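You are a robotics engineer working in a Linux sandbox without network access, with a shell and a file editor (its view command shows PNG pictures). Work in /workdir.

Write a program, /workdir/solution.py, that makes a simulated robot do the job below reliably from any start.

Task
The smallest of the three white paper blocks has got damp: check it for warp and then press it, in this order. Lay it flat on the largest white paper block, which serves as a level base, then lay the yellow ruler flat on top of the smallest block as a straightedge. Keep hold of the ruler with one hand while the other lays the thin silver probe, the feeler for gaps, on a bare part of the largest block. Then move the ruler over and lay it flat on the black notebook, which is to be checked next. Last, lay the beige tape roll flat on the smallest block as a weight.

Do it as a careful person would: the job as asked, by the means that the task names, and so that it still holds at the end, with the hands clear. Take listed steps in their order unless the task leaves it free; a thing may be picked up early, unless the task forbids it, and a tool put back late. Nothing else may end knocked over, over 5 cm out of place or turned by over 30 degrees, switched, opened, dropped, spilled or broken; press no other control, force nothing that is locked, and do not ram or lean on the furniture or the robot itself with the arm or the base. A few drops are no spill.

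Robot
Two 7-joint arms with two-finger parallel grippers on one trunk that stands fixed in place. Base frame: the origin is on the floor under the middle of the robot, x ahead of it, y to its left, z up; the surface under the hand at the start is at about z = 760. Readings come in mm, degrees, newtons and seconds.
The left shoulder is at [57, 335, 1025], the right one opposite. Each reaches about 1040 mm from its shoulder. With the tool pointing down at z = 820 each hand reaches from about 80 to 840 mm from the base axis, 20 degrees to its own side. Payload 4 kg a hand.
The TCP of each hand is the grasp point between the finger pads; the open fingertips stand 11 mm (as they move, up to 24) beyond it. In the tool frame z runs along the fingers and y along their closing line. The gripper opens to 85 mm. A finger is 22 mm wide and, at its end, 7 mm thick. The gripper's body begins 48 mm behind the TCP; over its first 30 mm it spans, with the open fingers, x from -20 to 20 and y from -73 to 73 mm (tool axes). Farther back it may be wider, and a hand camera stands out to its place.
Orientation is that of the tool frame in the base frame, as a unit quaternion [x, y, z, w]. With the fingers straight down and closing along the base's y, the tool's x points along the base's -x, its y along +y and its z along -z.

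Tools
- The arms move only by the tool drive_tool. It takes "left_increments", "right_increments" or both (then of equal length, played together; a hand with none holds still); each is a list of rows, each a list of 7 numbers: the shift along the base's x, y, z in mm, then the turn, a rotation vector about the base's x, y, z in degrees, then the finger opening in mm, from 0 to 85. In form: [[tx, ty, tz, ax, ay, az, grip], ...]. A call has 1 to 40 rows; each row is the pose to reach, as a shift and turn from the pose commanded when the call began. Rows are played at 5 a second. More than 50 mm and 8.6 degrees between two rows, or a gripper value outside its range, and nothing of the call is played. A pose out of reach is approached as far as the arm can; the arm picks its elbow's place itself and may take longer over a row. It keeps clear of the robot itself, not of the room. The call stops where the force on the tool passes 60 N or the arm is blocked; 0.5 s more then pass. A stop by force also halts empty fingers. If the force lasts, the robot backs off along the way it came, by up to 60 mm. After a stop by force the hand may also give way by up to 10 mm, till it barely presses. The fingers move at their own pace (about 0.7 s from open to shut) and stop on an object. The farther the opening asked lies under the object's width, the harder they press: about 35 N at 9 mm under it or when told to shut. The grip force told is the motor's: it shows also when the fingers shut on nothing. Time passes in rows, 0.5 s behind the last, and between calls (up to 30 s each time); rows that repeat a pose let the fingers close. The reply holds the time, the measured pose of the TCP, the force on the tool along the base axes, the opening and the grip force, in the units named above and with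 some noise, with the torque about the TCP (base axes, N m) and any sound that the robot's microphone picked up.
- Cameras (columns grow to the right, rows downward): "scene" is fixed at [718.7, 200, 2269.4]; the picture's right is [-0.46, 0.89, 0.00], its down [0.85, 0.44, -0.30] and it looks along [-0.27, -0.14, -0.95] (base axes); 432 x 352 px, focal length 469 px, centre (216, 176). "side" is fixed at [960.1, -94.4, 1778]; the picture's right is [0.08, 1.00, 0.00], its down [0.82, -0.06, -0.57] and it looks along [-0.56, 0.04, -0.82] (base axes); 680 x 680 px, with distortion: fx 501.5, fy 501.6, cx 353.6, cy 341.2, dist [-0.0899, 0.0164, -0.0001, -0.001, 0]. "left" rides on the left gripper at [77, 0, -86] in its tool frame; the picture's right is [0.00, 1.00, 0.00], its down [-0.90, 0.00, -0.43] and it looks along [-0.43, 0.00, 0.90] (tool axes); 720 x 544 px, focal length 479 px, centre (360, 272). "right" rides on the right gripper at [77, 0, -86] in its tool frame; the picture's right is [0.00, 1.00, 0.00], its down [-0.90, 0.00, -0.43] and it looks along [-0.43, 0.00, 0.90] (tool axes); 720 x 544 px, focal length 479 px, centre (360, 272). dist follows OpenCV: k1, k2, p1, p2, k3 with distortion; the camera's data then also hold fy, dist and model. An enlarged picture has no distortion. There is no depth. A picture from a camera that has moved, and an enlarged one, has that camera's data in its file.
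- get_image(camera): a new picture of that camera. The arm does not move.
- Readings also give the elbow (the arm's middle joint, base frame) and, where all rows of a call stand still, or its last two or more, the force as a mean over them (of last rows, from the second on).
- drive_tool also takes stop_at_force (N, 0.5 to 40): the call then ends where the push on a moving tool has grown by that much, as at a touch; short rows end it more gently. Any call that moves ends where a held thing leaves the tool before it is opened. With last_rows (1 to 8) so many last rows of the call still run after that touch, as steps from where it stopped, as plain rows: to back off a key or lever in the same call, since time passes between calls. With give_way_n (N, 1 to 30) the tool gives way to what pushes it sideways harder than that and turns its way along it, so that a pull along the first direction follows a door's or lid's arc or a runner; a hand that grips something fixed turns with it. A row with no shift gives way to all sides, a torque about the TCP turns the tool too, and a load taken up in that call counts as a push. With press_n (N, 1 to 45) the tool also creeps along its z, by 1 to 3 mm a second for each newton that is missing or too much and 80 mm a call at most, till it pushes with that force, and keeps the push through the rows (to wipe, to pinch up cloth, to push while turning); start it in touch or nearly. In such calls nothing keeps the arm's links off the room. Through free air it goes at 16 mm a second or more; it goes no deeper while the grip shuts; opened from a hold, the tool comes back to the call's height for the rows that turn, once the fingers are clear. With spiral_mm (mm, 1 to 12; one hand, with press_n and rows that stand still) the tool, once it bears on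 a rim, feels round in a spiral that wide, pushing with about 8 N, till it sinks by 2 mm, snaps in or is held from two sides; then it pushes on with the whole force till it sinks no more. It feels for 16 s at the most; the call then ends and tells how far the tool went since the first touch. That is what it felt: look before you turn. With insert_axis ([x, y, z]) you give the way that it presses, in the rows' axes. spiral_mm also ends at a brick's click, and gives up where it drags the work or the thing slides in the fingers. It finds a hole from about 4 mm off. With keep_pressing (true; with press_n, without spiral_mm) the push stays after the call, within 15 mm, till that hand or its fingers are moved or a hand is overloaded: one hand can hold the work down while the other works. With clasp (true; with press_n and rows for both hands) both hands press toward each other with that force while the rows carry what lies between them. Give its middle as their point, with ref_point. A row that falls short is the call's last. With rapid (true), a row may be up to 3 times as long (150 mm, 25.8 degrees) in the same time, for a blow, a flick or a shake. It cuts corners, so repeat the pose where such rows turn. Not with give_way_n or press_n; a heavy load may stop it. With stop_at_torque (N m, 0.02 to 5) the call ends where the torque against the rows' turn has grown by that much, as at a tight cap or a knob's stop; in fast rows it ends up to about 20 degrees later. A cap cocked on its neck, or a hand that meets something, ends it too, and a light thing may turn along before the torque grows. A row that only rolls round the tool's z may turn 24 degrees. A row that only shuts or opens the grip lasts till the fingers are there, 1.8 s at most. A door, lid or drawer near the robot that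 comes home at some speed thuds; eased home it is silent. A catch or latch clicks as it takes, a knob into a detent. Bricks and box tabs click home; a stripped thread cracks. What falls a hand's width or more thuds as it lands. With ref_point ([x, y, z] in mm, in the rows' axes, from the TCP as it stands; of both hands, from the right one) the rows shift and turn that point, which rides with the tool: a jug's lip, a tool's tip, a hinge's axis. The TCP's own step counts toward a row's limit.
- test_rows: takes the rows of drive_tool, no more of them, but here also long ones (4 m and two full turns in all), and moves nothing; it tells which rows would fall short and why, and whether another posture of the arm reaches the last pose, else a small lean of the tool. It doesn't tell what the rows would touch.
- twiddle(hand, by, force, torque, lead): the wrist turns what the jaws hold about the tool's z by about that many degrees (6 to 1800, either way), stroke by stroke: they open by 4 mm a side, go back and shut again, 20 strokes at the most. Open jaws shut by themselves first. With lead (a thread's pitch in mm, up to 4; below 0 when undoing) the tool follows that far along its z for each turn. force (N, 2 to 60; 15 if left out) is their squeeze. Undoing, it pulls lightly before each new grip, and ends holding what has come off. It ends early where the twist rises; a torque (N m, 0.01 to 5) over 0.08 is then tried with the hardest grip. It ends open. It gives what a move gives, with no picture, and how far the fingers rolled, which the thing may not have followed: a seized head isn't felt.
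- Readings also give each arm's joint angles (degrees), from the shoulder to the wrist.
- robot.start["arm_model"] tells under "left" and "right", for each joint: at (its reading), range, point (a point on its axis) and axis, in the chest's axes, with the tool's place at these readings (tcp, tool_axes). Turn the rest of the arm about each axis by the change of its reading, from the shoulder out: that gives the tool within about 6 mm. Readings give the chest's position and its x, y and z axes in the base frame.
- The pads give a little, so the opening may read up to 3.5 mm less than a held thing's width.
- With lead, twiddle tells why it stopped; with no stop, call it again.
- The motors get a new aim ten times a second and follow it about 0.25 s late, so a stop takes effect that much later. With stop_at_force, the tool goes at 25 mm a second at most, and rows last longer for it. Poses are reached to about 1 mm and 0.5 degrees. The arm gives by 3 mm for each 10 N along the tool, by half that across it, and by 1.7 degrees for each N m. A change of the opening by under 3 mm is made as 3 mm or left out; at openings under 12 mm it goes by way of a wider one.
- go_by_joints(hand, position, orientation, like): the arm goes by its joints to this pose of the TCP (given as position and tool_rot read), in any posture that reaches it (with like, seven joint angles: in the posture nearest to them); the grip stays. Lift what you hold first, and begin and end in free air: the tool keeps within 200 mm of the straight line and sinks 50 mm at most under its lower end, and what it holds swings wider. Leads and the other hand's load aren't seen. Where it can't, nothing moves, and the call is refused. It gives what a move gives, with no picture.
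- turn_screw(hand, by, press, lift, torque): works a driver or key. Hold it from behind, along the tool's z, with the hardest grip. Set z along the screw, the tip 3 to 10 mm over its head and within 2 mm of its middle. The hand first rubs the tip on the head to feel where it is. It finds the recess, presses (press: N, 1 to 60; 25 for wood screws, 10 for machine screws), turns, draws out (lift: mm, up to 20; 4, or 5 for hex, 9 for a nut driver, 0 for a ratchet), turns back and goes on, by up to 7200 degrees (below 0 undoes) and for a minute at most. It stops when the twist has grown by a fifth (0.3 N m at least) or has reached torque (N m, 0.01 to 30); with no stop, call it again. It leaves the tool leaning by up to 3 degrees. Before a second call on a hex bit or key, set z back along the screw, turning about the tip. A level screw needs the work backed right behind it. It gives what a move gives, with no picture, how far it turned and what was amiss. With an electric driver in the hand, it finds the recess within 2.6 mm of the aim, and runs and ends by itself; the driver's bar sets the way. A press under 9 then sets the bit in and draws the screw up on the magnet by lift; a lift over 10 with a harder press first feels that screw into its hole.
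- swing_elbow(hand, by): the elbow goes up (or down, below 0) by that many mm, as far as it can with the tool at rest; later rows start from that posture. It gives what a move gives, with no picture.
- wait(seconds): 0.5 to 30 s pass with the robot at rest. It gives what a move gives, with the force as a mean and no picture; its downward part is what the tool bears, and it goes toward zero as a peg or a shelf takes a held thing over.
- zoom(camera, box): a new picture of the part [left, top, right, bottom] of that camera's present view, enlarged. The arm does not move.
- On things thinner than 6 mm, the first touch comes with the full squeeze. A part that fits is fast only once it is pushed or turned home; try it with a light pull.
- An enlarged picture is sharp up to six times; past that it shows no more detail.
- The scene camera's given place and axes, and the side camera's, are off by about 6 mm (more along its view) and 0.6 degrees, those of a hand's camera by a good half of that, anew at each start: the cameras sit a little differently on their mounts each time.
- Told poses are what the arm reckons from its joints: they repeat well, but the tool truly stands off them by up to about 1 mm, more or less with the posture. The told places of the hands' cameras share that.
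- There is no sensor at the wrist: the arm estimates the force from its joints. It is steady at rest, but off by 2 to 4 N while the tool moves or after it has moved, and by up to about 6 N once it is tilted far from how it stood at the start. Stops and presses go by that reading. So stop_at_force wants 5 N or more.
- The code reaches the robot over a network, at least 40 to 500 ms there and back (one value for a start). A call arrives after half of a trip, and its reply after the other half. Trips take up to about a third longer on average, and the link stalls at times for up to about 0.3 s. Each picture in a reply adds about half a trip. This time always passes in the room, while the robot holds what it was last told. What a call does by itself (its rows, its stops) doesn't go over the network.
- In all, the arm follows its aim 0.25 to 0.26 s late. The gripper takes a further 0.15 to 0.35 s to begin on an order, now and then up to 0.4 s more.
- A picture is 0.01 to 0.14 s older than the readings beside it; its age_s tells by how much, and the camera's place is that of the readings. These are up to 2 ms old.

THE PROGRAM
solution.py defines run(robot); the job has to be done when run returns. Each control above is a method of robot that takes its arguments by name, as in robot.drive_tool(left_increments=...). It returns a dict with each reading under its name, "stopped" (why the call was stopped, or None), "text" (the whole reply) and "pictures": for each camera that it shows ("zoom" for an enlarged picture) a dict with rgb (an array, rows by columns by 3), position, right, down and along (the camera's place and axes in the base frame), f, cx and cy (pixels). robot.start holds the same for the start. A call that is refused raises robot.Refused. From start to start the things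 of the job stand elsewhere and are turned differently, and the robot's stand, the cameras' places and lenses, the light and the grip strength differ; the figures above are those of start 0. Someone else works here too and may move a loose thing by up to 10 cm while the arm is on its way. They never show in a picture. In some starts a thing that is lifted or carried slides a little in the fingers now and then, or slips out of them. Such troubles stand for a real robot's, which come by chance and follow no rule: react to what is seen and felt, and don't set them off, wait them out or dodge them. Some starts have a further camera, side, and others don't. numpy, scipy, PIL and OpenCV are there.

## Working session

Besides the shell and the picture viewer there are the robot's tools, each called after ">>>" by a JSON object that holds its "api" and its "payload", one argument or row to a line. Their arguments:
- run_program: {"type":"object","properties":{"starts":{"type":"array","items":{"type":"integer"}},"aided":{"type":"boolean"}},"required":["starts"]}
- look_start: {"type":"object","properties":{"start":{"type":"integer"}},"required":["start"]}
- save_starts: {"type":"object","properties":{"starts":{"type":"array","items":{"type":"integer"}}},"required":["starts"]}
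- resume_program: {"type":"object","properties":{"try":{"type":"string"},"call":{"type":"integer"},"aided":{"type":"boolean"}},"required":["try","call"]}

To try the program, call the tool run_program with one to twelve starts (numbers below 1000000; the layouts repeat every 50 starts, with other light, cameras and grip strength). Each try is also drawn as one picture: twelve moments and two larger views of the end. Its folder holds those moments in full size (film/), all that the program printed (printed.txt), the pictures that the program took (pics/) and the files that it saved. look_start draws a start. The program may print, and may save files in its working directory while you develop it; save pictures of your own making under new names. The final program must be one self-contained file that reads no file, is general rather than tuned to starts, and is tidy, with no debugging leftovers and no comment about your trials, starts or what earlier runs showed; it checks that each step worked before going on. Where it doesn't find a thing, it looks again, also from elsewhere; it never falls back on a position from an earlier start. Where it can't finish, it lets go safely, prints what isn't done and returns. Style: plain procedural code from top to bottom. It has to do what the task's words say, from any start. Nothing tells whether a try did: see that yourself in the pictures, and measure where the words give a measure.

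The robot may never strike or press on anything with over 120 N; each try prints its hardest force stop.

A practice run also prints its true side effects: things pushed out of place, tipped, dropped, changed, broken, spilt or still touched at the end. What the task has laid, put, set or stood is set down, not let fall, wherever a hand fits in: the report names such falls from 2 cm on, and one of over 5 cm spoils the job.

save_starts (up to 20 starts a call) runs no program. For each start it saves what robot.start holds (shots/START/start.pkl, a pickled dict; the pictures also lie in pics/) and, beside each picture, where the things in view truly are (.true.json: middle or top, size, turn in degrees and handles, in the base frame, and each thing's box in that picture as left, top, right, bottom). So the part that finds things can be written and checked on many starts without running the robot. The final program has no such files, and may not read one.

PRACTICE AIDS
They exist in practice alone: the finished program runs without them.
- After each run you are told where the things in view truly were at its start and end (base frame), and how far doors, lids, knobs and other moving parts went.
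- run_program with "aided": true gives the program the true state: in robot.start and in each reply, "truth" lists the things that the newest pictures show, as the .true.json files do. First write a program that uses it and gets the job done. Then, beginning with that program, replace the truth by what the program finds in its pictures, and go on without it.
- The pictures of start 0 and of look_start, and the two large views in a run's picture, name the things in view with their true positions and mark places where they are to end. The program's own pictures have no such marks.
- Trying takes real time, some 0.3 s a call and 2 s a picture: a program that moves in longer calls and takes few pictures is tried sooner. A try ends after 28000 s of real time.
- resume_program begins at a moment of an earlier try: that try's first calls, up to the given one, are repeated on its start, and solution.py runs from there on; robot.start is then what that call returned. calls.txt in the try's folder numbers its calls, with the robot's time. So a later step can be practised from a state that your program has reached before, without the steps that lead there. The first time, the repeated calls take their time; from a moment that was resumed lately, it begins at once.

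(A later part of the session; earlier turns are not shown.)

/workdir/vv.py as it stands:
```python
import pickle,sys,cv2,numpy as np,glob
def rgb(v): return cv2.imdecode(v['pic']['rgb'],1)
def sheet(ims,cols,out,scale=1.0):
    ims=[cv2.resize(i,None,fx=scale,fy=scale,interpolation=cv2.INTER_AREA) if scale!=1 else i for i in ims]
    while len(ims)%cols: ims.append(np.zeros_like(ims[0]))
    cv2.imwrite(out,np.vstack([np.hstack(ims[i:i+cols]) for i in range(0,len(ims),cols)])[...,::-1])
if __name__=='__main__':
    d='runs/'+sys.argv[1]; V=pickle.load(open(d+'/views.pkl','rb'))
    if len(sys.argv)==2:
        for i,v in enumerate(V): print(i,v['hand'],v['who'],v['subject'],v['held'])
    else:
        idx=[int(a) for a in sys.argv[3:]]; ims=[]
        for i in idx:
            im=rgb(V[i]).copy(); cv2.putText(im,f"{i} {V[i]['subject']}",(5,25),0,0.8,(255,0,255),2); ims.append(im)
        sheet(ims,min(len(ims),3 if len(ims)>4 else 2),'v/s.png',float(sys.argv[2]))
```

>>> {"api": "run_program", "payload": {
  "starts": [128,150,151,152,153,154,155,156,157,158],
  "aided": true
}}

```text
start 128: the program ran to its end; ended at 419 s after 252 calls; force stops 0; side effects: none; picture: runs/024_start128/film.png
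truly, at the start (base frame, mm): postcard block middle [516.0, -329.0, 765.0], turned -83.0 degrees; large paper block middle [519.0, 31.0, 765.0], turned -83.0 degrees; ruler middle [610.0, 350.0, 761.0], turned -90.0 degrees; stirring probe middle [647.0, -211.0, 764.0], turned -93.0 degrees; notebook middle [489.0, 333.0, 766.0], turned 173.0 degrees; masking tape middle [491.0, -516.0, 772.0], turned -164.0 degrees; quinacridone gold tube middle [734.0, 56.0, 766.0], turned 3.0 degrees; french ultramarine half pan middle [753.0, 108.0, 765.0], turned -84.0 degrees; ultramarine blue half pan middle [757.0, 132.0, 765.0], turned -84.0 degrees; alizarin crimson half pan middle [758.0, 159.0, 765.0], turned -91.0 degrees; sap green half pan middle [755.0, 88.0, 765.0], turned -92.0 degrees; quinacridone gold half pan middle [748.0, 210.0, 765.0], turned 12.0 degrees; naphthol red half pan middle [758.0, 180.0, 765.0], turned -92.0 degrees; leaf green half pan middle [755.0, 65.0, 765.0], turned -88.0 degrees; quinacridone red half pan middle [767.0, 199.0, 765.0], turned -98.0 degrees; quinacridone burnt orange half pan middle [764.0, 225.0, 765.0], turned -56.0 degrees
truly, at the end (base frame, mm): postcard block middle [513.0, 69.0, 775.0], turned -84.0 degrees; large paper block middle [519.0, 31.0, 765.0], turned -83.0 degrees; ruler middle [485.0, 339.0, 774.0], turned -97.0 degrees; stirring probe middle [533.0, -72.0, 773.0], turned 10.0 degrees; notebook middle [488.0, 334.0, 766.0], turned 173.0 degrees; masking tape middle [513.0, 68.0, 792.0], turned -168.0 degrees; sponge middle [715.0, 605.0, 776.0]; fine marker middle [734.0, -347.0, 765.0], turned -96.0 degrees; watercolor block middle [750.0, 452.0, 765.0], turned -85.0 degrees; pencil middle [760.0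, -420.0, 764.0], turned 6.0 degrees; cerulean blue tube middle [734.0, -275.0, 768.0], turned -87.0 degrees; burnt sienna tube middle [728.0, -238.0, 768.0], turned -94.0 degrees; marker cap middle [784.0, -352.0, 765.0], turned -96.0 degrees; cerulean blue tube cap middle [771.0, -273.0, 770.0], turned -87.0 degrees; arylide yellow deep half pan middle [767.0, 266.0, 765.0], turned 4.0 degrees; burnt sienna tube cap middle [765.0, -240.0, 770.0], turned -94.0 degrees
truly, parts that move: palette tin lid turns from 0 (shut) to 182 (open) degrees: 182 at the start, 182 to 182 on the way, 182 at the end
The ruler is not in the left hand.
The ruler is not in the left hand.
The probe is not in the right hand.
The ruler is not in the left hand.
The ruler is not in the left hand.
The tape is not in the right hand.
The tape is not in the right hand.
Done.

start 150: the program ran to its end; ended at 380 s after 244 calls; force stops 0; side effects: none; picture: runs/024_start150/film.png
truly, at the start (base frame, mm): postcard block middle [447.0, -120.0, 765.0], turned 1.0 degrees; large paper block middle [415.0, 67.0, 765.0], turned 175.0 degrees; ruler middle [510.0, 350.0, 761.0], turned -90.0 degrees; stirring probe middle [363.0, -321.0, 764.0], turned 159.0 degrees; notebook middle [379.0, 493.0, 766.0], turned 1.0 degrees; masking tape middle [420.0, -501.0, 772.0], turned 104.0 degrees; quinacridone gold half pan middle [648.0, 210.0, 765.0], turned 12.0 degrees; quinacridone burnt orange half pan middle [664.0, 225.0, 765.0], turned -56.0 degrees; naphthol red half pan middle [658.0, 180.0, 765.0], turned -92.0 degrees; quinacridone red half pan middle [667.0, 199.0, 765.0], turned -98.0 degrees; arylide yellow deep half pan middle [667.0, 266.0, 765.0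], turned 4.0 degrees; burnt sienna tube middle [628.0, -238.0, 768.0], turned -94.0 degrees; alizarin crimson half pan middle [658.0, 159.0, 765.0], turned -91.0 degrees; cerulean blue tube middle [634.0, -275.0, 768.0], turned -87.0 degrees; ultramarine blue half pan middle [657.0, 132.0, 765.0], turned -84.0 degrees; french ultramarine half pan middle [653.0, 108.0, 765.0], turned -84.0 degrees
truly, at the end (base frame, mm): postcard block middle [511.0, 55.0, 775.0], turned -4.0 degrees; large paper block middle [469.0, 57.0, 765.0], turned 175.0 degrees; ruler middle [379.0, 496.0, 774.0], turned -88.0 degrees; stirring probe middle [373.0, 68.0, 773.0], turned 85.0 degrees; notebook middle [379.0, 493.0, 766.0], turned 1.0 degrees; masking tape middle [510.0, 54.0, 792.0], turned 104.0 degrees; watercolor block middle [645.0, 450.0, 765.0], turned -87.0 degrees; fine marker middle [634.0, -347.0, 765.0], turned -96.0 degrees; sponge middle [615.0, 605.0, 776.0]; pencil middle [660.0, -420.0, 764.0], turned 6.0 degrees; cerulean blue tube middle [634.0, -275.0, 768.0], turned -87.0 degrees; marker cap middle [684.0, -352.0, 765.0], turned -96.0 degrees; burnt sienna tube middle [628.0, -238.0, 768.0], turned -94.0 degrees; cerulean blue tube cap middle [671.0, -273.0, 770.0], turned -87.0 degrees; arylide yellow deep half pan middle [667.0, 266.0, 765.0], turned 4.0 degrees; round brush middle [743.0, 451.0, 764.0], turned 91.0 degrees
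truly, parts that move: palette tin lid turns from 0 (shut) to 182 (open) degrees: 182 at the start, 182 to 182 on the way, 182 at the end
The probe is not in the right hand.
The ruler is not in the left hand.
The ruler is not in the left hand.
The ruler is not in the left hand.
The ruler is not in the left hand.
The notebook is not under the ruler as it should be.
The ruler is not in the left hand.
The notebook is not under the ruler as it should be.
The small block is not under the tape as it should be.
Done.

start 151: the program ran to its end; ended at 340 s after 216 calls; force stops 0; side effects: none; picture: runs/024_start151/film.png
truly, at the start (base frame, mm): postcard block middle [525.0, -261.0, 765.0], turned -171.0 degrees; large paper block middle [434.0, 43.0, 765.0], turned -103.0 degrees; ruler middle [560.0, 350.0, 761.0], turned -90.0 degrees; stirring probe middle [573.0, -99.0, 764.0], turned 93.0 degrees; notebook middle [439.0, 411.0, 766.0], turned -171.0 degrees; masking tape middle [539.0, -467.0, 772.0], turned -114.0 degrees; quinacridone gold half pan middle [698.0, 210.0, 765.0], turned 12.0 degrees; quinacridone burnt orange half pan middle [714.0, 225.0, 765.0], turned -55.0 degrees; naphthol red half pan middle [708.0, 180.0, 765.0], turned -92.0 degrees; arylide yellow deep half pan middle [717.0, 267.0, 765.0], turned 4.0 degrees; quinacridone red half pan middle [716.0, 200.0, 765.0], turned -98.0 degrees; alizarin crimson half pan middle [708.0, 159.0, 765.0], turned -91.0 degrees; ultramarine blue half pan middle [707.0, 132.0, 765.0], turned -84.0 degrees; french ultramarine half pan middle [703.0, 108.0, 765.0], turned -84.0 degrees; quinacridone gold tube middle [684.0, 56.0, 766.0], turned 3.0 degrees; sap green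 half pan middle [705.0, 88.0, 765.0], turned -92.0 degrees
truly, at the end (base frame, mm): postcard block middle [446.0, 87.0, 775.0], turned 168.0 degrees; large paper block middle [434.0, 43.0, 765.0], turned -103.0 degrees; ruler middle [437.0, 409.0, 774.0], turned -82.0 degrees; stirring probe middle [410.0, -53.0, 773.0], turned 167.0 degrees; notebook middle [439.0, 411.0, 766.0], turned -171.0 degrees; masking tape middle [444.0, 87.0, 792.0], turned -130.0 degrees; watercolor block middle [695.0, 450.0, 765.0], turned -87.0 degrees; sponge middle [665.0, 605.0, 776.0]; fine marker middle [684.0, -347.0, 765.0], turned -96.0 degrees; pencil middle [710.0, -420.0, 764.0], turned 6.0 degrees; cerulean blue tube middle [684.0, -275.0, 768.0], turned -87.0 degrees; marker cap middle [734.0, -351.0, 765.0], turned -96.0 degrees; burnt sienna tube middle [678.0, -238.0, 768.0], turned -94.0 degrees; cerulean blue tube cap middle [721.0, -273.0, 770.0], turned -87.0 degrees; arylide yellow deep half pan middle [717.0, 267.0, 765.0], turned 4.0 degrees; burnt sienna tube cap middle [715.0, -240.0, 770.0], turned -94.0 degrees
truly, parts that move: palette tin lid turns from 0 (shut) to 182 (open) degrees: 182 at the start, 182 to 182 on the way, 182 at the end; scale tare button slides from 0 (shut) to 2 (open) mm: -0 at the start, -0 to -0 on the way, -0 at the end
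The probe is not in the right hand.
The ruler is not in the left hand.
The probe is not in the right hand.
The ruler is not in the left hand.
The ruler is not in the left hand.
The tape is not in the right hand.
The tape is not in the right hand.
Done.

start 152: the program ran to its end; ended at 408 s after 268 calls; force stops 0; side effects: none; picture: runs/024_start152/film.png
truly, at the start (base frame, mm): postcard block middle [467.0, -146.0, 765.0], turned 111.0 degrees; large paper block middle [416.0, 145.0, 765.0], turned 174.0 degrees; ruler middle [537.0, 421.0, 761.0], turned -89.0 degrees; stirring probe middle [566.0, -196.0, 764.0], turned 90.0 degrees; notebook middle [399.0, 452.0, 766.0], turned -5.0 degrees; masking tape middle [385.0, -353.0, 772.0], turned 76.0 degrees; palette tin middle [630.0, -70.0, 767.0], turned -90.0 degrees; burnt sienna tube middle [628.0, -188.0, 768.0], turned -94.0 degrees; burnt sienna tube cap middle [665.0, -190.0, 770.0], turned -94.0 degrees; cerulean blue tube middle [634.0, -225.0, 768.0], turned -87.0 degrees; cerulean blue tube cap middle [671.0, -223.0, 770.0], turned -87.0 degrees; palette tin lid middle [703.0, -70.0, 766.0], turned to 182.0 degrees (shut 0.0, open 182.0); quinacridone gold half pan middle [648.0, 260.0, 765.0], turned 12.0 degrees; naphthol red half pan middle [658.0, 230.0, 765.0], turned -92.0 degrees; alizarin crimson half pan middle [658.0, 209.0, 765.0], turned -91.0 degrees; quinacridone red half pan middle [667.0, 249.0, 765.0], turned -98.0 degrees
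truly, at the end (base frame, mm): postcard block middle [471.0, 140.0, 775.0], turned 84.0 degrees; large paper block middle [417.0, 145.0, 765.0], turned 174.0 degrees; ruler middle [401.0, 453.0, 774.0], turned -95.0 degrees; stirring probe middle [316.0, 154.0, 773.0], turned 85.0 degrees; notebook middle [399.0, 452.0, 766.0], turned -5.0 degrees; masking tape middle [471.0, 138.0, 792.0], turned 73.0 degrees; watercolor block middle [645.0, 500.0, 765.0], turned -87.0 degrees; pencil middle [660.0, -370.0, 764.0], turned 6.0 degrees; fine marker middle [634.0, -297.0, 765.0], turned -96.0 degrees; sponge middle [615.0, 655.0, 776.0]; arylide yellow deep half pan middle [667.0, 316.0, 765.0], turned 4.0 degrees; quinacridone gold half pan middle [648.0, 260.0, 765.0], turned 12.0 degrees; quinacridone burnt orange half pan middle [664.0, 275.0, 765.0], turned -56.0 degrees; marker cap middle [684.0, -302.0, 765.0], turned -96.0 degrees; cerulean blue tube middle [634.0, -225.0, 768.0], turned -87.0 degrees; round brush middle [743.0, 501.0, 764.0], turned 91.0 degrees
truly, parts that move: palette tin lid turns from 0 (shut) to 182 (open) degrees: 182 at the start, 182 to 182 on the way, 182 at the end
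The probe is not in the right hand.
The ruler is not in the left hand.
The ruler is not in the left hand.
The probe is not in the right hand.
The probe is not in the right hand.
The ruler is not in the left hand.
The ruler is not in the left hand.
The ruler is not in the left hand.
The tape is not in the right hand.
The tape is not in the right hand.
Done.

start 153: the program ran to its end; ended at 626 s after 330 calls; force stops 0; side effects: none; picture: runs/024_start153/film.png
truly, at the start (base frame, mm): postcard block middle [575.0, -175.0, 765.0], turned -170.0 degrees; large paper block middle [523.0, 128.0, 765.0], turned 155.0 degrees; ruler middle [527.0, 438.0, 761.0], turned -142.0 degrees; stirring probe middle [643.0, -356.0, 764.0], turned 89.0 degrees; notebook middle [481.0, 647.0, 766.0], turned -87.0 degrees; masking tape middle [496.0, -342.0, 772.0], turned -32.0 degrees; burnt sienna tube middle [728.0, -188.0, 768.0], turned -94.0 degrees; cerulean blue tube middle [734.0, -225.0, 768.0], turned -87.0 degrees; fine marker middle [734.0, -297.0, 765.0], turned -96.0 degrees; burnt sienna tube cap middle [765.0, -190.0, 770.0], turned -94.0 degrees; palette tin middle [730.0, -70.0, 767.0], turned -90.0 degrees; cerulean blue tube cap middle [771.0, -223.0, 770.0], turned -87.0 degrees; pencil middle [760.0, -370.0, 764.0], turned 6.0 degrees; marker cap middle [784.0, -301.0, 765.0], turned -96.0 degrees; quinacridone gold half pan middle [748.0, 260.0, 765.0], turned 12.0 degrees; palette tin lid middle [803.0, -70.0, 766.0], turned to 182.0 degrees (shut 0.0, open 182.0)
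truly, at the end (base frame, mm): postcard block middle [486.0, 146.0, 775.0], turned 156.0 degrees; large paper block middle [524.0, 128.0, 765.0], turned 155.0 degrees; ruler middle [479.0, 645.0, 774.0], turned 3.0 degrees; stirring probe middle [615.0, 89.0, 773.0], turned 65.0 degrees; notebook middle [481.0, 647.0, 766.0], turned -87.0 degrees; masking tape middle [486.0, 146.0, 792.0], turned -48.0 degrees; watercolor block middle [745.0, 500.0, 765.0], turned -87.0 degrees; pencil middle [760.0, -370.0, 764.0], turned 6.0 degrees; sponge middle [715.0, 655.0, 776.0]; fine marker middle [734.0, -297.0, 765.0], turned -96.0 degrees; arylide yellow deep half pan middle [767.0, 317.0, 765.0], turned 4.0 degrees; quinacridone gold half pan middle [748.0, 260.0, 765.0], turned 12.0 degrees; quinacridone burnt orange half pan middle [764.0, 275.0, 765.0], turned -55.0 degrees; cerulean blue tube middle [734.0, -225.0, 768.0], turned -87.0 degrees; marker cap middle [784.0, -301.0, 765.0], turned -96.0 degrees; quinacridone red half pan middle [766.0, 250.0, 765.0], turned -98.0 degrees
truly, parts that move: palette tin lid turns from 0 (shut) to 182 (open) degrees: 182 at the start, 182 to 182 on the way, 182 at the end
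A hand met something beside the small block.
The ruler is not in the left hand.
The probe is not in the right hand.
The ruler is not in the left hand.
The probe is not in the right hand.
The tape is not in the right hand.
The tape is not in the right hand.
The tape is not in the right hand.
The tape is not in the right hand.
The tape is not in the right hand.
The tape is not in the right hand.
The tape is not in the right hand.
The tape is not in the right hand.
The tape is not in the right hand.
The tape is not in the right hand.
The tape is not in the right hand.
The tape is not in the right hand.
Done.

start 154: the program ran to its end; ended at 400 s after 218 calls; force stops 0; side effects: none; picture: runs/024_start154/film.png
truly, at the start (base frame, mm): postcard block middle [508.0, -185.0, 765.0], turned -166.0 degrees; large paper block middle [530.0, 50.0, 765.0], turned -90.0 degrees; ruler middle [610.0, 350.0, 761.0], turned -90.0 degrees; stirring probe middle [654.0, -239.0, 764.0], turned -81.0 degrees; notebook middle [490.0, 370.0, 766.0], turned 0.0 degrees; masking tape middle [521.0, -464.0, 772.0], turned -143.0 degrees; quinacridone gold half pan middle [748.0, 210.0, 765.0], turned 12.0 degrees; naphthol red half pan middle [758.0, 180.0, 765.0], turned -92.0 degrees; alizarin crimson half pan middle [758.0, 159.0, 765.0], turned -91.0 degrees; quinacridone burnt orange half pan middle [764.0, 225.0, 765.0], turned -55.0 degrees; ultramarine blue half pan middle [757.0, 132.0, 765.0], turned -84.0 degrees; quinacridone red half pan middle [766.0, 200.0, 765.0], turned -98.0 degrees; french ultramarine half pan middle [753.0, 108.0, 765.0], turned -84.0 degrees; quinacridone gold tube middle [734.0, 56.0, 766.0], turned 3.0 degrees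; arylide yellow deep half pan middle [767.0, 267.0, 765.0], turned 4.0 degrees; sap green half pan middle [755.0, 88.0, 765.0], turned -92.0 degrees
truly, at the end (base frame, mm): postcard block middle [525.0, 95.0, 775.0], turned -180.0 degrees; large paper block middle [530.0, 50.0, 765.0], turned -90.0 degrees; ruler middle [492.0, 371.0, 774.0], turned -90.0 degrees; stirring probe middle [530.0, -48.0, 773.0], turned 0.0 degrees; notebook middle [490.0, 370.0, 766.0], turned 0.0 degrees; masking tape middle [524.0, 94.0, 792.0], turned -161.0 degrees; sponge middle [715.0, 605.0, 776.0]; watercolor block middle [745.0, 450.0, 765.0], turned -87.0 degrees; fine marker middle [734.0, -347.0, 765.0], turned -96.0 degrees; pencil middle [760.0, -420.0, 764.0], turned 6.0 degrees; cerulean blue tube middle [734.0, -275.0, 768.0], turned -87.0 degrees; burnt sienna tube middle [728.0, -238.0, 768.0], turned -94.0 degrees; marker cap middle [784.0, -351.0, 765.0], turned -96.0 degrees; cerulean blue tube cap middle [771.0, -273.0, 770.0], turned -87.0 degrees; arylide yellow deep half pan middle [767.0, 267.0, 765.0], turned 4.0 degrees; burnt sienna tube cap middle [765.0, -240.0, 770.0], turned -94.0 degrees
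truly, parts that move: palette tin lid turns from 0 (shut) to 182 (open) degrees: 182 at the start, 182 to 182 on the way, 182 at the end
The probe is not in the right hand.
The ruler is not in the left hand.
The probe is not in the right hand.
The ruler is not in the left hand.
The notebook is not under the ruler as it should be.
The ruler is not in the left hand.
The tape is not in the right hand.
Done.

start 155: the program ran to its end; ended at 348 s after 205 calls; force stops 0; side effects: stirring probe was let fall 3 cm into its place; picture: runs/024_start155/film.png
truly, at the start (base frame, mm): postcard block middle [432.0, -184.0, 765.0], turned 32.0 degrees; large paper block middle [493.0, 96.0, 765.0], turned 179.0 degrees; ruler middle [560.0, 350.0, 761.0], turned -90.0 degrees; stirring probe middle [572.0, -196.0, 764.0], turned 86.0 degrees; notebook middle [426.0, 353.0, 766.0], turned 179.0 degrees; masking tape middle [524.0, -362.0, 772.0], turned 101.0 degrees; quinacridone gold half pan middle [698.0, 210.0, 765.0], turned 12.0 degrees; naphthol red half pan middle [708.0, 180.0, 765.0], turned -92.0 degrees; alizarin crimson half pan middle [708.0, 159.0, 765.0], turned -91.0 degrees; quinacridone burnt orange half pan middle [714.0, 225.0, 765.0], turned -56.0 degrees; quinacridone red half pan middle [717.0, 199.0, 765.0], turned -98.0 degrees; ultramarine blue half pan middle [707.0, 132.0, 765.0], turned -84.0 degrees; french ultramarine half pan middle [703.0, 108.0, 765.0], turned -84.0 degrees; arylide yellow deep half pan middle [717.0, 266.0, 765.0], turned 4.0 degrees; quinacridone gold tube middle [684.0, 56.0, 766.0], turned 3.0 degrees; sap green half pan middle [705.0, 88.0, 765.0], turned -92.0 degrees
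truly, at the end (base frame, mm): postcard block middle [528.0, 92.0, 775.0], turned 0.0 degrees; large paper block middle [493.0, 96.0, 765.0], turned 179.0 degrees; ruler middle [425.0, 357.0, 774.0], turned -91.0 degrees; stirring probe middle [398.0, 98.0, 773.0], turned 90.0 degrees; notebook middle [426.0, 353.0, 766.0], turned 179.0 degrees; masking tape middle [525.0, 92.0, 792.0], turned 104.0 degrees; watercolor block middle [695.0, 450.0, 765.0], turned -87.0 degrees; sponge middle [665.0, 605.0, 776.0]; fine marker middle [684.0, -347.0, 765.0], turned -96.0 degrees; pencil middle [710.0, -420.0, 764.0], turned 6.0 degrees; cerulean blue tube middle [684.0, -275.0, 768.0], turned -87.0 degrees; marker cap middle [734.0, -352.0, 765.0], turned -96.0 degrees; burnt sienna tube middle [678.0, -238.0, 768.0], turned -94.0 degrees; cerulean blue tube cap middle [721.0, -273.0, 770.0], turned -87.0 degrees; arylide yellow deep half pan middle [717.0, 266.0, 765.0], turned 4.0 degrees; burnt sienna tube cap middle [715.0, -240.0, 770.0], turned -94.0 degrees
truly, parts that move: palette tin lid turns from 0 (shut) to 182 (open) degrees: 182 at the start, 182 to 182 on the way, 182 at the end
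The probe is not in the right hand.
The probe is not in the right hand.
The ruler is not in the left hand.
The probe is not in the right hand.
The ruler is not in the left hand.
The tape is not in the right hand.
The tape is not in the right hand.
Done.

start 156: the program ran to its end; ended at 285 s after 187 calls; force stops 0; side effects: none; picture: runs/024_start156/film.png
truly, at the start (base frame, mm): postcard block middle [432.0, -255.0, 765.0], turned 60.0 degrees; large paper block middle [440.0, -5.0, 765.0], turned 88.0 degrees; ruler middle [560.0, 300.0, 761.0], turned -90.0 degrees; stirring probe middle [609.0, -277.0, 764.0], turned -79.0 degrees; notebook middle [457.0, 409.0, 766.0], turned 3.0 degrees; masking tape middle [435.0, -476.0, 772.0], turned -89.0 degrees; quinacridone gold half pan middle [698.0, 160.0, 765.0], turned 12.0 degrees; naphthol red half pan middle [708.0, 130.0, 765.0], turned -92.0 degrees; alizarin crimson half pan middle [708.0, 109.0, 765.0], turned -91.0 degrees; ultramarine blue half pan middle [707.0, 82.0, 765.0], turned -84.0 degrees; quinacridone red half pan middle [717.0, 149.0, 765.0], turned -98.0 degrees; quinacridone burnt orange half pan middle [714.0, 175.0, 765.0], turned -56.0 degrees; french ultramarine half pan middle [703.0, 58.0, 765.0], turned -84.0 degrees; quinacridone gold tube middle [684.0, 6.0, 766.0], turned 3.0 degrees; sap green half pan middle [705.0, 38.0, 765.0], turned -92.0 degrees; arylide yellow deep half pan middle [717.0, 216.0, 765.0], turned 4.0 degrees
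truly, at the end (base frame, mm): postcard block middle [442.0, 34.0, 775.0], turned 84.0 degrees; large paper block middle [440.0, -5.0, 765.0], turned 88.0 degrees; ruler middle [459.0, 410.0, 774.0], turned -87.0 degrees; stirring probe middle [434.0, -103.0, 773.0], turned -2.0 degrees; notebook middle [457.0, 409.0, 766.0], turned 3.0 degrees; masking tape middle [441.0, 32.0, 792.0], turned -89.0 degrees; sponge middle [665.0, 555.0, 776.0]; fine marker middle [684.0, -397.0, 765.0], turned -96.0 degrees; watercolor block middle [695.0, 400.0, 765.0], turned -87.0 degrees; pencil middle [710.0, -470.0, 764.0], turned 6.0 degrees; cerulean blue tube middle [684.0, -325.0, 768.0], turned -87.0 degrees; burnt sienna tube middle [678.0, -288.0, 768.0], turned -94.0 degrees; marker cap middle [734.0, -402.0, 765.0], turned -96.0 degrees; cerulean blue tube cap middle [721.0, -323.0, 770.0], turned -87.0 degrees; burnt sienna tube cap middle [715.0, -290.0, 770.0], turned -94.0 degrees; round brush middle [793.0, 401.0, 764.0], turned 91.0 degrees
truly, parts that move: palette tin lid turns from 0 (shut) to 182 (open) degrees: 182 at the start, 182 to 182 on the way, 182 at the end
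The ruler is not in the left hand.
The probe is not in the right hand.
The ruler is not in the left hand.
The probe is not in the right hand.
Done.

start 157: the program ran to its end; ended at 284 s after 178 calls; force stops 0; side effects: none; picture: runs/024_start157/film.png
truly, at the start (base frame, mm): postcard block middle [405.0, -248.0, 765.0], turned -104.0 degrees; large paper block middle [410.0, 17.0, 765.0], turned 171.0 degrees; ruler middle [523.0, 389.0, 761.0], turned 83.0 degrees; stirring probe middle [510.0, -200.0, 764.0], turned -90.0 degrees; notebook middle [365.0, 363.0, 766.0], turned -7.0 degrees; masking tape middle [369.0, -428.0, 772.0], turned -83.0 degrees; quinacridone gold half pan middle [648.0, 210.0, 765.0], turned 12.0 degrees; burnt sienna tube middle [628.0, -238.0, 768.0], turned -94.0 degrees; naphthol red half pan middle [658.0, 180.0, 765.0], turned -92.0 degrees; alizarin crimson half pan middle [658.0, 159.0, 765.0], turned -91.0 degrees; cerulean blue tube middle [634.0, -275.0, 768.0], turned -87.0 degrees; quinacridone burnt orange half pan middle [664.0, 225.0, 765.0], turned -56.0 degrees; quinacridone red half pan middle [667.0, 199.0, 765.0], turned -98.0 degrees; ultramarine blue half pan middle [657.0, 132.0, 765.0], turned -84.0 degrees; arylide yellow deep half pan middle [667.0, 266.0, 765.0], turned 4.0 degrees; french ultramarine half pan middle [653.0, 108.0, 765.0], turned -84.0 degrees
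truly, at the end (base frame, mm): postcard block middle [463.0, 4.0, 775.0], turned -100.0 degrees; large paper block middle [411.0, 17.0, 765.0], turned 171.0 degrees; ruler middle [370.0, 362.0, 774.0], turned 84.0 degrees; stirring probe middle [315.0, 33.0, 773.0], turned -99.0 degrees; notebook middle [365.0, 363.0, 766.0], turned -7.0 degrees; masking tape middle [462.0, 2.0, 792.0], turned -84.0 degrees; watercolor block middle [645.0, 450.0, 765.0], turned -87.0 degrees; sponge middle [615.0, 605.0, 776.0]; fine marker middle [634.0, -347.0, 765.0], turned -96.0 degrees; pencil middle [660.0, -420.0, 764.0], turned 6.0 degrees; cerulean blue tube middle [634.0, -275.0, 768.0], turned -87.0 degrees; marker cap middle [684.0, -352.0, 765.0], turned -96.0 degrees; burnt sienna tube middle [628.0, -238.0, 768.0], turned -94.0 degrees; cerulean blue tube cap middle [671.0, -273.0, 770.0], turned -87.0 degrees; arylide yellow deep half pan middle [667.0, 266.0, 765.0], turned 4.0 degrees; round brush middle [743.0, 451.0, 764.0], turned 91.0 degrees
truly, parts that move: palette tin lid turns from 0 (shut) to 182 (open) degrees: 182 at the start, 182 to 182 on the way, 182 at the end; scale tare button slides from 0 (shut) to 2 (open) mm: -0 at the start, -0 to -0 on the way, -0 at the end
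The probe is not in the right hand.
The ruler is not in the left hand.
The probe is not in the right hand.
The ruler is not in the left hand.
Done.

start 158: the program ran to its end; ended at 302 s after 161 calls; force stops 0; side effects: none; picture: runs/024_start158/film.png
truly, at the start (base frame, mm): postcard block middle [542.0, -320.0, 765.0], turned -81.0 degrees; large paper block middle [500.0, -77.0, 765.0], turned 80.0 degrees; ruler middle [610.0, 300.0, 761.0], turned -90.0 degrees; stirring probe middle [581.0, -427.0, 764.0], turned -180.0 degrees; notebook middle [482.0, 294.0, 766.0], turned -176.0 degrees; masking tape middle [509.0, -547.0, 772.0], turned 176.0 degrees; fine marker middle [734.0, -397.0, 765.0], turned -96.0 degrees; cerulean blue tube middle [734.0, -325.0, 768.0], turned -87.0 degrees; burnt sienna tube middle [728.0, -288.0, 768.0], turned -94.0 degrees; cerulean blue tube cap middle [771.0, -323.0, 770.0], turned -87.0 degrees; burnt sienna tube cap middle [765.0, -290.0, 770.0], turned -94.0 degrees; pencil middle [760.0, -470.0, 764.0], turned 6.0 degrees; marker cap middle [784.0, -402.0, 765.0], turned -96.0 degrees; palette tin middle [730.0, -170.0, 767.0], turned -90.0 degrees; quinacridone gold tube middle [734.0, 6.0, 766.0], turned 3.0 degrees; french ultramarine half pan middle [753.0, 58.0, 765.0], turned -84.0 degrees
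truly, at the end (base frame, mm): postcard block middle [505.0, -41.0, 775.0], turned -99.0 degrees; large paper block middle [500.0, -77.0, 765.0], turned 80.0 degrees; ruler middle [480.0, 295.0, 774.0], turned -86.0 degrees; stirring probe middle [480.0, -174.0, 773.0], turned 170.0 degrees; notebook middle [482.0, 294.0, 766.0], turned -176.0 degrees; masking tape middle [503.0, -41.0, 792.0], turned 169.0 degrees; sponge middle [715.0, 555.0, 776.0]; fine marker middle [734.0, -397.0, 765.0], turned -96.0 degrees; watercolor block middle [745.0, 400.0, 765.0], turned -87.0 degrees; pencil middle [760.0, -470.0, 764.0], turned 6.0 degrees; cerulean blue tube middle [734.0, -325.0, 768.0], turned -87.0 degrees; burnt sienna tube middle [728.0, -288.0, 768.0], turned -94.0 degrees; marker cap middle [784.0, -402.0, 765.0], turned -96.0 degrees; cerulean blue tube cap middle [771.0, -323.0, 770.0], turned -87.0 degrees; burnt sienna tube cap middle [765.0, -290.0, 770.0], turned -94.0 degrees
truly, parts that move: palette tin lid turns from 0 (shut) to 182 (open) degrees: 182 at the start, 182 to 182 on the way, 182 at the end
The ruler is not in the left hand.
The ruler is not in the left hand.
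The tape is not in the right hand.
The tape is not in the right hand.
Done.
```

```bash
cd /workdir && n=$(grep -n "move_onto right tape" runs/024_start153/log.txt | head -1 | cut -d: -f1); tail -n +$n runs/024_start153/log.txt | grep -E "grip tape|>> masking|PRINT|set_grip|touch_down|recognise|try_pinch \|" | cut -c1-150 | head -75
```

```text
   grip tape mid [-30.2 -36. ] turn 140.0 open 36.0 free 181.8
    173 t338.8 try_pinch |r [468.0, -379.3, 847.6] y-40 F[-1.0, 0.7, 1.9] g36.0 j117 
    175 t340.8 try_pinch |r [465.9, -378.0, 822.7] y-40 F[0.0, 0.0, 1.9] g36.0 j113 
    176 t345.0 touch_down |r [466.3, -378.2, 783.1] y-40 F[0.5, 0.5, 2.6] g36.0 j110 stopped in row 16 (right hand): touch
    179 t348.4 set_grip |r [466.5, -378.3, 788.4] y-40 F[0.6, 0.3, 0.3] g18.8 j110 
    180 t350.5 try_pinch |r [466.5, -378.9, 836.0] y-40 F[-0.3, 1.3, -1.1] g18.8 j115 
        >> masking tape [496.0, -343.0, 820.0] -33.0 tilt 0
        >> masking tape [486.0, 62.0, 819.0] -33.0 tilt 0
    182 t356.7 set_grip |r [456.6, 26.9, 836.1] y-40 F[0.0, -0.6, 1.6] g28.0 j74 
        >> masking tape [484.0, 57.0, 786.0] -32.0 tilt 15
    183 t358.6 set_grip |r [456.6, 26.9, 836.1] y-40 F[0.0, -0.5, 1.5] g5.6 j74 
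PRINT The tape is not in the right hand.
PRINT DROP tape 0.84 [484.0, 57.0, 786.0] -32.0 tilt 15
   recognise tape True [486.1, 55.9, 0.0, 772.2] ERR [2.1, -1.1, 0.0, -1.4] cpu 0.2 seen 1.00 agree 0.84 worst 0.77 pin 1 at [486.0, 56.0, 0.0, 772.0]
   grip tape mid [-30.2 -36. ] turn 140.0 open 36.0 free 37.3
    187 t366.3 try_pinch |r [456.0, 20.3, 847.7] y-40 F[0.3, -0.3, 1.5] g36.4 j75 
    189 t368.1 try_pinch |r [455.4, 20.0, 835.0] y-40 F[0.7, 0.7, 1.3] g36.4 j74 
    190 t373.1 touch_down |r [455.1, 20.1, 782.8] y-40 F[0.0, 0.7, 2.9] g36.4 j72 stopped in row 20 (right hand): touch
    193 t376.5 set_grip |r [455.7, 21.0, 791.2] y-40 F[-2.0, 0.2, 4.3] g22.8 j72 
        >> masking tape [485.0, 55.0, 787.0] -34.0 tilt 13
PRINT The tape is not in the right hand.
   recognise tape True [486.5, 53.0, 0.0, 771.7] ERR [1.5, -1.0, 0.0, -1.9] cpu 0.2 seen 1.00 agree 0.83 worst 0.78 pin 1 at [487.0, 53.0, 0.0, 772.0]
   grip tape mid [-30.2 -36. ] turn 140.0 open 36.0 free 40.1
    197 t385.3 try_pinch |r [456.7, 16.6, 847.9] y-40 F[-0.2, 0.5, 2.3] g36.8 j75 
    199 t387.0 try_pinch |r [456.7, 18.2, 834.7] y-40 F[-0.6, -0.2, 2.6] g36.8 j75 
    200 t392.0 touch_down |r [455.5, 17.8, 782.9] y-40 F[0.2, 0.0, 4.0] g36.8 j72 stopped in row 20 (right hand): touch
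    203 t395.7 set_grip |r [455.6, 18.1, 790.6] y-40 F[-1.1, -0.7, 4.3] g22.8 j72 
        >> masking tape [485.0, 53.0, 786.0] -34.0 tilt 12
PRINT The tape is not in the right hand.
        >> masking tape [485.0, 53.0, 786.0] -34.0 tilt 14
   recognise tape True [487.3, 51.6, 0.0, 771.0] ERR [2.3, -1.4, 0.0, -2.6] cpu 0.2 seen 1.00 agree 0.84 worst 0.78 pin 1 at [487.0, 52.0, 0.0, 771.0]
   grip tape mid [-30.2 -36. ] turn 140.0 open 36.0 free 41.5
    211 t408.6 try_pinch |r [456.6, 15.5, 847.1] y-40 F[-0.1, 0.6, 2.3] g36.0 j77 
    213 t410.3 try_pinch |r [456.7, 15.6, 835.0] y-40 F[-0.2, 0.6, 1.0] g36.0 j76 
    214 t415.3 touch_down |r [456.4, 16.4, 782.7] y-40 F[-0.1, 0.2, 2.8] g36.0 j74 stopped in row 20 (right hand): touch
    217 t418.7 set_grip |r [457.1, 16.3, 791.3] y-40 F[-1.6, -0.6, 3.2] g22.8 j74 
        >> masking tape [486.0, 52.0, 786.0] -35.0 tilt 12
PRINT The tape is not in the right hand.
        >> masking tape [486.0, 50.0, 785.0] -35.0 tilt 14
   recognise tape True [487.9, 49.5, 0.0, 771.0] ERR [1.9, -0.5, 0.0, -1.6] cpu 0.2 seen 1.00 agree 0.84 worst 0.78 pin 1 at [488.0, 50.0, 0.0, 771.0]
   grip tape mid [-30.2 -36. ] turn 140.0 open 36.0 free 43.1
    221 t427.4 try_pinch |r [457.8, 14.0, 847.2] y-40 F[-1.0, 0.6, 0.5] g36.8 j77 
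    223 t429.3 try_pinch |r [457.9, 13.9, 833.2] y-40 F[-0.7, 1.1, 1.5] g36.8 j76 
    224 t434.2 touch_down |r [457.8, 14.2, 782.9] y-40 F[-0.5, 0.4, 2.1] g36.8 j74 stopped in row 19 (right hand): touch
    227 t437.8 set_grip |r [458.0, 14.3, 790.5] y-40 F[-1.5, -0.7, 3.4] g23.2 j74 
        >> masking tape [487.0, 49.0, 786.0] -36.0 tilt 12
PRINT The tape is not in the right hand.
        >> masking tape [487.0, 49.0, 785.0] -36.0 tilt 14
   recognise tape True [489.3, 47.7, 0.0, 771.0] ERR [2.3, -1.3, 0.0, -1.6] cpu 0.2 seen 1.00 agree 0.85 worst 0.76 pin 1 at [489.0, 48.0, 0.0, 771.0]
   grip tape mid [-30.2 -36. ] turn 140.0 open 36.0 free 43.9
    231 t446.7 try_pinch |r [459.6, 11.7, 847.0] y-40 F[-0.9, 0.7, 1.3] g36.4 j76 
    233 t448.6 try_pinch |r [457.8, 13.5, 834.3] y-40 F[-0.3, -0.2, 1.4] g36.4 j76 
    234 t453.6 touch_down |r [458.2, 13.2, 783.1] y-40 F[-0.6, 0.2, 2.6] g36.4 j74 stopped in row 20 (right hand): touch
    237 t457.0 set_grip |r [458.8, 13.0, 790.9] y-40 F[-2.0, -2.0, 3.7] g22.8 j74 
        >> masking tape [488.0, 48.0, 786.0] -37.0 tilt 12
PRINT The tape is not in the right hand.
   recognise tape True [489.2, 46.7, 0.0, 771.0] ERR [1.2, -1.3, 0.0, -1.6] cpu 0.2 seen 1.00 agree 0.88 worst 0.80 pin 1 at [489.0, 47.0, 0.0, 771.0]
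   grip tape mid [-30.2 -36. ] turn 140.0 open 36.0 free 45.9
    245 t470.2 try_pinch |r [458.5, 11.3, 847.7] y-40 F[0.7, 0.4, 1.5] g36.4 j78 
    247 t471.9 try_pinch |r [459.1, 11.5, 833.6] y-40 F[0.0, 0.1, 1.1] g36.4 j78 
    248 t476.5 touch_down |r [459.1, 12.0, 782.8] y-40 F[-1.1, 1.1, 2.8] g36.4 j76 stopped in row 19 (right hand): touch
    251 t480.1 set_grip |r [459.3, 11.4, 790.5] y-40 F[-1.7, -0.4, 3.3] g22.8 j75 
        >> masking tape [488.0, 46.0, 785.0] -38.0 tilt 12
PRINT The tape is not in the right hand.
   recognise tape True [490.1, 45.0, 0.0, 771.0] ERR [1.1, -1.0, 0.0, -1.6] cpu 0.2 seen 1.00 agree 0.88 worst 0.80 pin 1 at [490.0, 45.0, 0.0, 771.0]
   grip tape mid [-30.2 -36. ] turn 140.0 open 36.0 free 46.7
    255 t488.8 try_pinch |r [460.2, 9.8, 848.1] y-40 F[0.3, 1.2, 1.3] g36.0 j79 
    257 t490.6 try_pinch |r [459.6, 10.3, 833.9] y-40 F[0.1, 0.8, 2.0] g36.0 j78 
    258 t495.5 touch_down |r [459.8, 9.8, 783.0] y-40 F[0.3, 0.6, 3.4] g36.0 j76 stopped in row 20 (right hand): touch
    261 t498.9 set_grip |r [460.0, 9.5, 790.5] y-40 F[-0.3, -0.5, 3.2] g22.8 j76 
        >> masking tape [490.0, 44.0, 785.0] -40.0 tilt 12
PRINT The tape is not in the right hand.
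   recognise tape True [491.5, 43.1, 0.0, 770.7] ERR [1.5, -0.9, 0.0, -0.9] cpu 0.2 seen 1.00 agree 0.88 worst 0.80 pin 1 at [491.0, 43.0, 0.0, 771.0]
   grip tape mid [-30.2 -36. ] turn 140.0 open 36.0 free 48.1
    265 t507.9 try_pinch |r [460.5, 8.0, 847.6] y-40 F[0.5, -1.0, 2.2] g36.0 j79 
```

```bash
cd /workdir && grep -E "probe|PRINT" runs/024_start155/log.txt | grep -v view | cut -c1-150 | tail -50
```

```text
PRINT The probe is not in the right hand.
PRINT DROP probe 0.41 [509.0, -278.0, 779.0] 88.0 tilt 26
pick_up right probe
find right probe
   recognise probe True [508.3, -298.8, 93.3, 779.3] ERR [0.1, 1.1, 5.3, 3.9] cpu 1.1 seen 1.00 agree 0.87 worst 0.77 pin 0 at [508.0, -299.0, 93.0, 7
   grip probe mid [12.  0.] turn 0.0 open 24.5 free 8.0
try_pinch right probe
   confirm probe True [507.9, -298.8, 88.8, 779.3] ERR [-0.3, 1.2, 0.8, 3.9] cpu 0.1 seen 0.64 agree 0.89 worst 0.00 pin 0 at [508.0, -299.0, 89.0, 77
   confirm probe True [508.2, -298.8, 88.3, 779.3] ERR [-0.1, 1.1, 0.3, 3.9] cpu 0.3 seen 0.29 agree 1.00 worst 1.00 pin 0 at [508.0, -299.0, 88.0, 77
        >> stirring probe [509.0, -278.0, 780.0] 89.0 tilt 23
        >> stirring probe [509.0, -279.0, 814.0] 89.0 tilt 23
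        >> stirring probe [420.0, -409.0, 816.0] 89.0 tilt 20
        >> stirring probe [411.0, -177.0, 763.0] 88.0 tilt 30
PRINT The probe is not in the right hand.
PRINT The ruler is not in the left hand.
pick_up right probe
find right probe
   recognise probe True [409.5, -197.7, 87.7, 760.0] ERR [-0.7, 1.3, -0.3, 0.6] cpu 1.2 seen 1.00 agree 1.00 worst 1.00 pin 0 at [409.0, -198.0, 88.0,
   grip probe mid [0. 0.] turn 0.0 open 24.5 free 117.6
try_pinch right probe
   confirm probe True [409.7, -198.2, 87.6, 760.0] ERR [-0.5, 0.8, -0.4, 0.6] cpu 0.1 seen 0.82 agree 1.00 worst 1.00 pin 0 at [410.0, -198.0, 88.0, 7
   confirm probe True [409.9, -199.2, 87.5, 760.0] ERR [-0.4, -0.2, -0.5, 0.6] cpu 0.3 seen 0.39 agree 1.00 worst 1.00 pin 0 at [410.0, -199.0, 87.0, 
        >> stirring probe [411.0, -178.0, 799.0] 88.0 tilt 30
        >> stirring probe [415.0, -295.0, 799.0] 88.0 tilt 30
        >> stirring probe [412.0, -295.0, 763.0] 88.0 tilt 90
PRINT The probe is not in the right hand.
PRINT DROP probe 0.51 [412.0, -295.0, 763.0] 88.0 tilt 90
pick_up right probe
find right probe
   recognise probe True [410.0, -316.1, 87.8, 760.0] ERR [-1.3, 0.8, -0.2, 0.6] cpu 1.1 seen 1.00 agree 1.00 worst 1.00 pin 0 at [410.0, -316.0, 88.0,
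   grip probe mid [0. 0.] turn 0.0 open 24.5 free 38.2
try_pinch right probe
   confirm probe True [410.9, -317.0, 87.5, 760.0] ERR [-0.3, -0.0, -0.5, 0.6] cpu 0.1 seen 0.80 agree 1.00 worst 1.00 pin 0 at [411.0, -317.0, 87.0, 
   confirm probe True [410.8, -317.4, 87.5, 760.0] ERR [-0.5, -0.4, -0.5, 0.6] cpu 0.3 seen 0.39 agree 1.00 worst 1.00 pin 0 at [411.0, -317.0, 87.0, 
        >> stirring probe [411.0, -295.0, 798.0] 88.0 tilt 90
        >> stirring probe [422.0, -408.0, 798.0] 88.0 tilt 90
PRINT The ruler is not in the left hand.
PRINT DROP ruler 0.46 [554.0, 252.0, 773.0] -91.0 tilt 4
        >> stirring probe [420.0, -409.0, 800.0] 88.0 tilt 90
        >> stirring probe [388.0, 98.0, 828.0] 89.0 tilt 130
        >> stirring probe [389.0, 98.0, 804.0] 89.0 tilt 130
        >> stirring probe [398.0, 98.0, 773.0] 90.0 tilt 150
   confirm probe True [399.2, 77.6, 90.2, 770.0] ERR [1.2, 1.6, 0.2, 0.6] cpu 0.2 seen 0.48 agree 0.96 worst 0.94 pin 0 at [399.0, 78.0, 90.0, 770.0]
locate right large block small block probe
   confirm probe True [398.5, 79.2, 90.4, 770.0] ERR [0.5, 3.2, 0.4, 0.6] cpu 0.1 seen 1.00 agree 0.99 worst 0.98 pin 0 at [399.0, 79.0, 90.0, 770.0]
PRINT The tape is not in the right hand.
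PRINT DROP tape 0.11 [519.0, -318.0, 772.0] 102.0 tilt 0
PRINT The tape is not in the right hand.
PRINT DROP tape 0.68 [517.0, -45.0, 778.0] 104.0 tilt 5
PRINT Done.
```

```bash
cd /workdir && n=$(grep -n "388.0, 98.0, 828.0" runs/024_start155/log.txt | head -1 | cut -d: -f1); sed -n "$((n-12)),$((n+16))p" runs/024_start155/log.txt | cut -c1-170
```

```text
        >> ruler [536.0, 94.0, 793.0] -90.0 tilt 4
    view 40 left still_there small block
   confirm small block True [527.9, 90.2, -0.4, 770.0] ERR [-0.1, -1.8, -0.4, 0.0] cpu 0.0 seen 0.34 agree 1.00 worst 1.00 pin 1 at [528.0, 90.0, -0.0, 770.0]
  -> lay_on True
    132 t233.0 set_grip |l [535.2, 89.9, 802.7] y90 F[0.8, -0.5, 2.2] g42.4 j44 
        >> ruler [536.0, 94.0, 781.0] -90.0 tilt 0
    133 t234.3 touch_down |l [535.2, 89.7, 801.5] y90 F[1.2, -0.3, 2.8] g42.4 j44 stopped in row 3 (left hand): touch
    134 t235.2 shut_on |l [535.3, 89.7, 801.5] y90 F[0.5, 0.2, 5.8] g42.4 j44 
    135 t236.9 set_grip |l [535.5, 89.3, 802.5] y90 F[0.5, 0.2, 6.3] g34.1 j44 
    136 t237.8 hold_ruler_on_block |l [535.5, 89.3, 802.5] y90 F[-0.9, 1.4, 12.3] g34.1 j44 
lay_on right large block
    137 t242.8 lay_on |r [389.9, 76.3, 819.5] y-91 F[1.5, -1.4, 2.1] g5.7 j10 
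        >> stirring probe [388.0, 98.0, 828.0] 89.0 tilt 130
    view 41 right still_there large block
   confirm large block True [493.3, 96.3, -0.8, 760.0] ERR [0.3, 0.3, 0.2, 0.0] cpu 0.0 seen 0.08 agree 1.00 worst 1.00 pin 0 at [493.0, 96.0, -1.0, 760.0]
    139 t244.1 lay_on |r [390.6, 76.3, 819.6] y-91 F[1.1, -0.6, 2.5] g5.7 j10 
    140 t247.0 touch_down |r [390.6, 75.7, 794.8] y-91 F[0.2, -0.8, 1.6] g5.7 j8 stopped in row 11 (right hand): touch
        >> stirring probe [389.0, 98.0, 804.0] 89.0 tilt 130
    view 42 right still_there large block
   confirm large block True [493.5, 96.3, -0.8, 760.0] ERR [0.5, 0.3, 0.2, 0.0] cpu 0.0 seen 0.07 agree 1.00 worst 1.00 pin 0 at [494.0, 96.0, -1.0, 760.0]
  -> lay_on True
    142 t248.6 set_grip |r [390.8, 75.8, 795.8] y-91 F[1.3, -0.4, 4.3] g17.9 j8 
        >> stirring probe [398.0, 98.0, 773.0] 90.0 tilt 150
    143 t249.7 let_go |r [390.6, 76.1, 824.5] y-91 F[2.0, 0.7, 1.0] g17.9 j11 
    view 43 right still_there probe
   confirm probe True [399.2, 77.6, 90.2, 770.0] ERR [1.2, 1.6, 0.2, 0.6] cpu 0.2 seen 0.48 agree 0.96 worst 0.94 pin 0 at [399.0, 78.0, 90.0, 770.0]
    145 t252.0 park |r [415.3, -192.8, 845.2] y-91 F[0.8, -0.6, 1.4] g17.9 j48 
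    146 t254.4 park |r [440.2, -459.7, 979.8] y-45 F[1.3, 0.4, 1.1] g17.9 j123 
move_onto left ruler notebook
```

```bash
cd /workdir && export OMP_NUM_THREADS=1 && timeout 100 python3 vv.py 024_start155 0.6 41 42 43; grep -B3 -A3 "420.0, -409.0, 800.0" runs/024_start155/log.txt | cut -c1-160;  grep -h ">> stirring" runs/0[12]*/log.txt | awk -F'[][,]' '{z=$4+0; if (z>803) print}' | sort | uniq | head -20
```

```text
PRINT DROP ruler 0.46 [554.0, 252.0, 773.0] -91.0 tilt 4
  -> lay_on False
    116 t207.8 park |r [419.5, -430.1, 820.5] y-92 F[0.9, -0.1, 0.7] g7.3 j77 
        >> stirring probe [420.0, -409.0, 800.0] 88.0 tilt 90
pick_up left ruler
find left ruler
    117 t211.3 find |l [502.0, 247.0, 1104.0] y0 F[0.5, 0.2, -0.8] g85.3 j146 
        >> stirring probe [380.0, -492.0, 821.0] 91.0 tilt 61
        >> stirring probe [380.0, -492.0, 821.0] 91.0 tilt 82
        >> stirring probe [383.0, -498.0, 823.0] 83.0 tilt 30
        >> stirring probe [388.0, 98.0, 828.0] 89.0 tilt 130
        >> stirring probe [389.0, 98.0, 804.0] 89.0 tilt 130
        >> stirring probe [409.0, 53.0, 822.0] 107.0 tilt 51
        >> stirring probe [410.0, 49.0, 823.0] 104.0 tilt 40
        >> stirring probe [410.0, 54.0, 820.0] 107.0 tilt 51
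        >> stirring probe [412.0, 48.0, 824.0] 104.0 tilt 40
        >> stirring probe [420.0, -409.0, 816.0] 89.0 tilt 20
        >> stirring probe [469.0, -412.0, 820.0] 91.0 tilt 82
        >> stirring probe [475.0, -14.0, 847.0] 163.0 tilt 3
        >> stirring probe [479.0, -8.0, 813.0] 163.0 tilt 1
        >> stirring probe [479.0, -8.0, 816.0] 163.0 tilt 1
        >> stirring probe [479.0, -8.0, 818.0] 163.0 tilt 1
        >> stirring probe [480.0, -9.0, 846.0] 163.0 tilt 1
        >> stirring probe [480.0, -9.0, 852.0] 163.0 tilt 1
        >> stirring probe [480.0, -9.0, 873.0] 163.0 tilt 1
        >> stirring probe [482.0, -10.0, 856.0] 163.0 tilt 1
        >> stirring probe [505.0, -378.0, 823.0] 83.0 tilt 30
```

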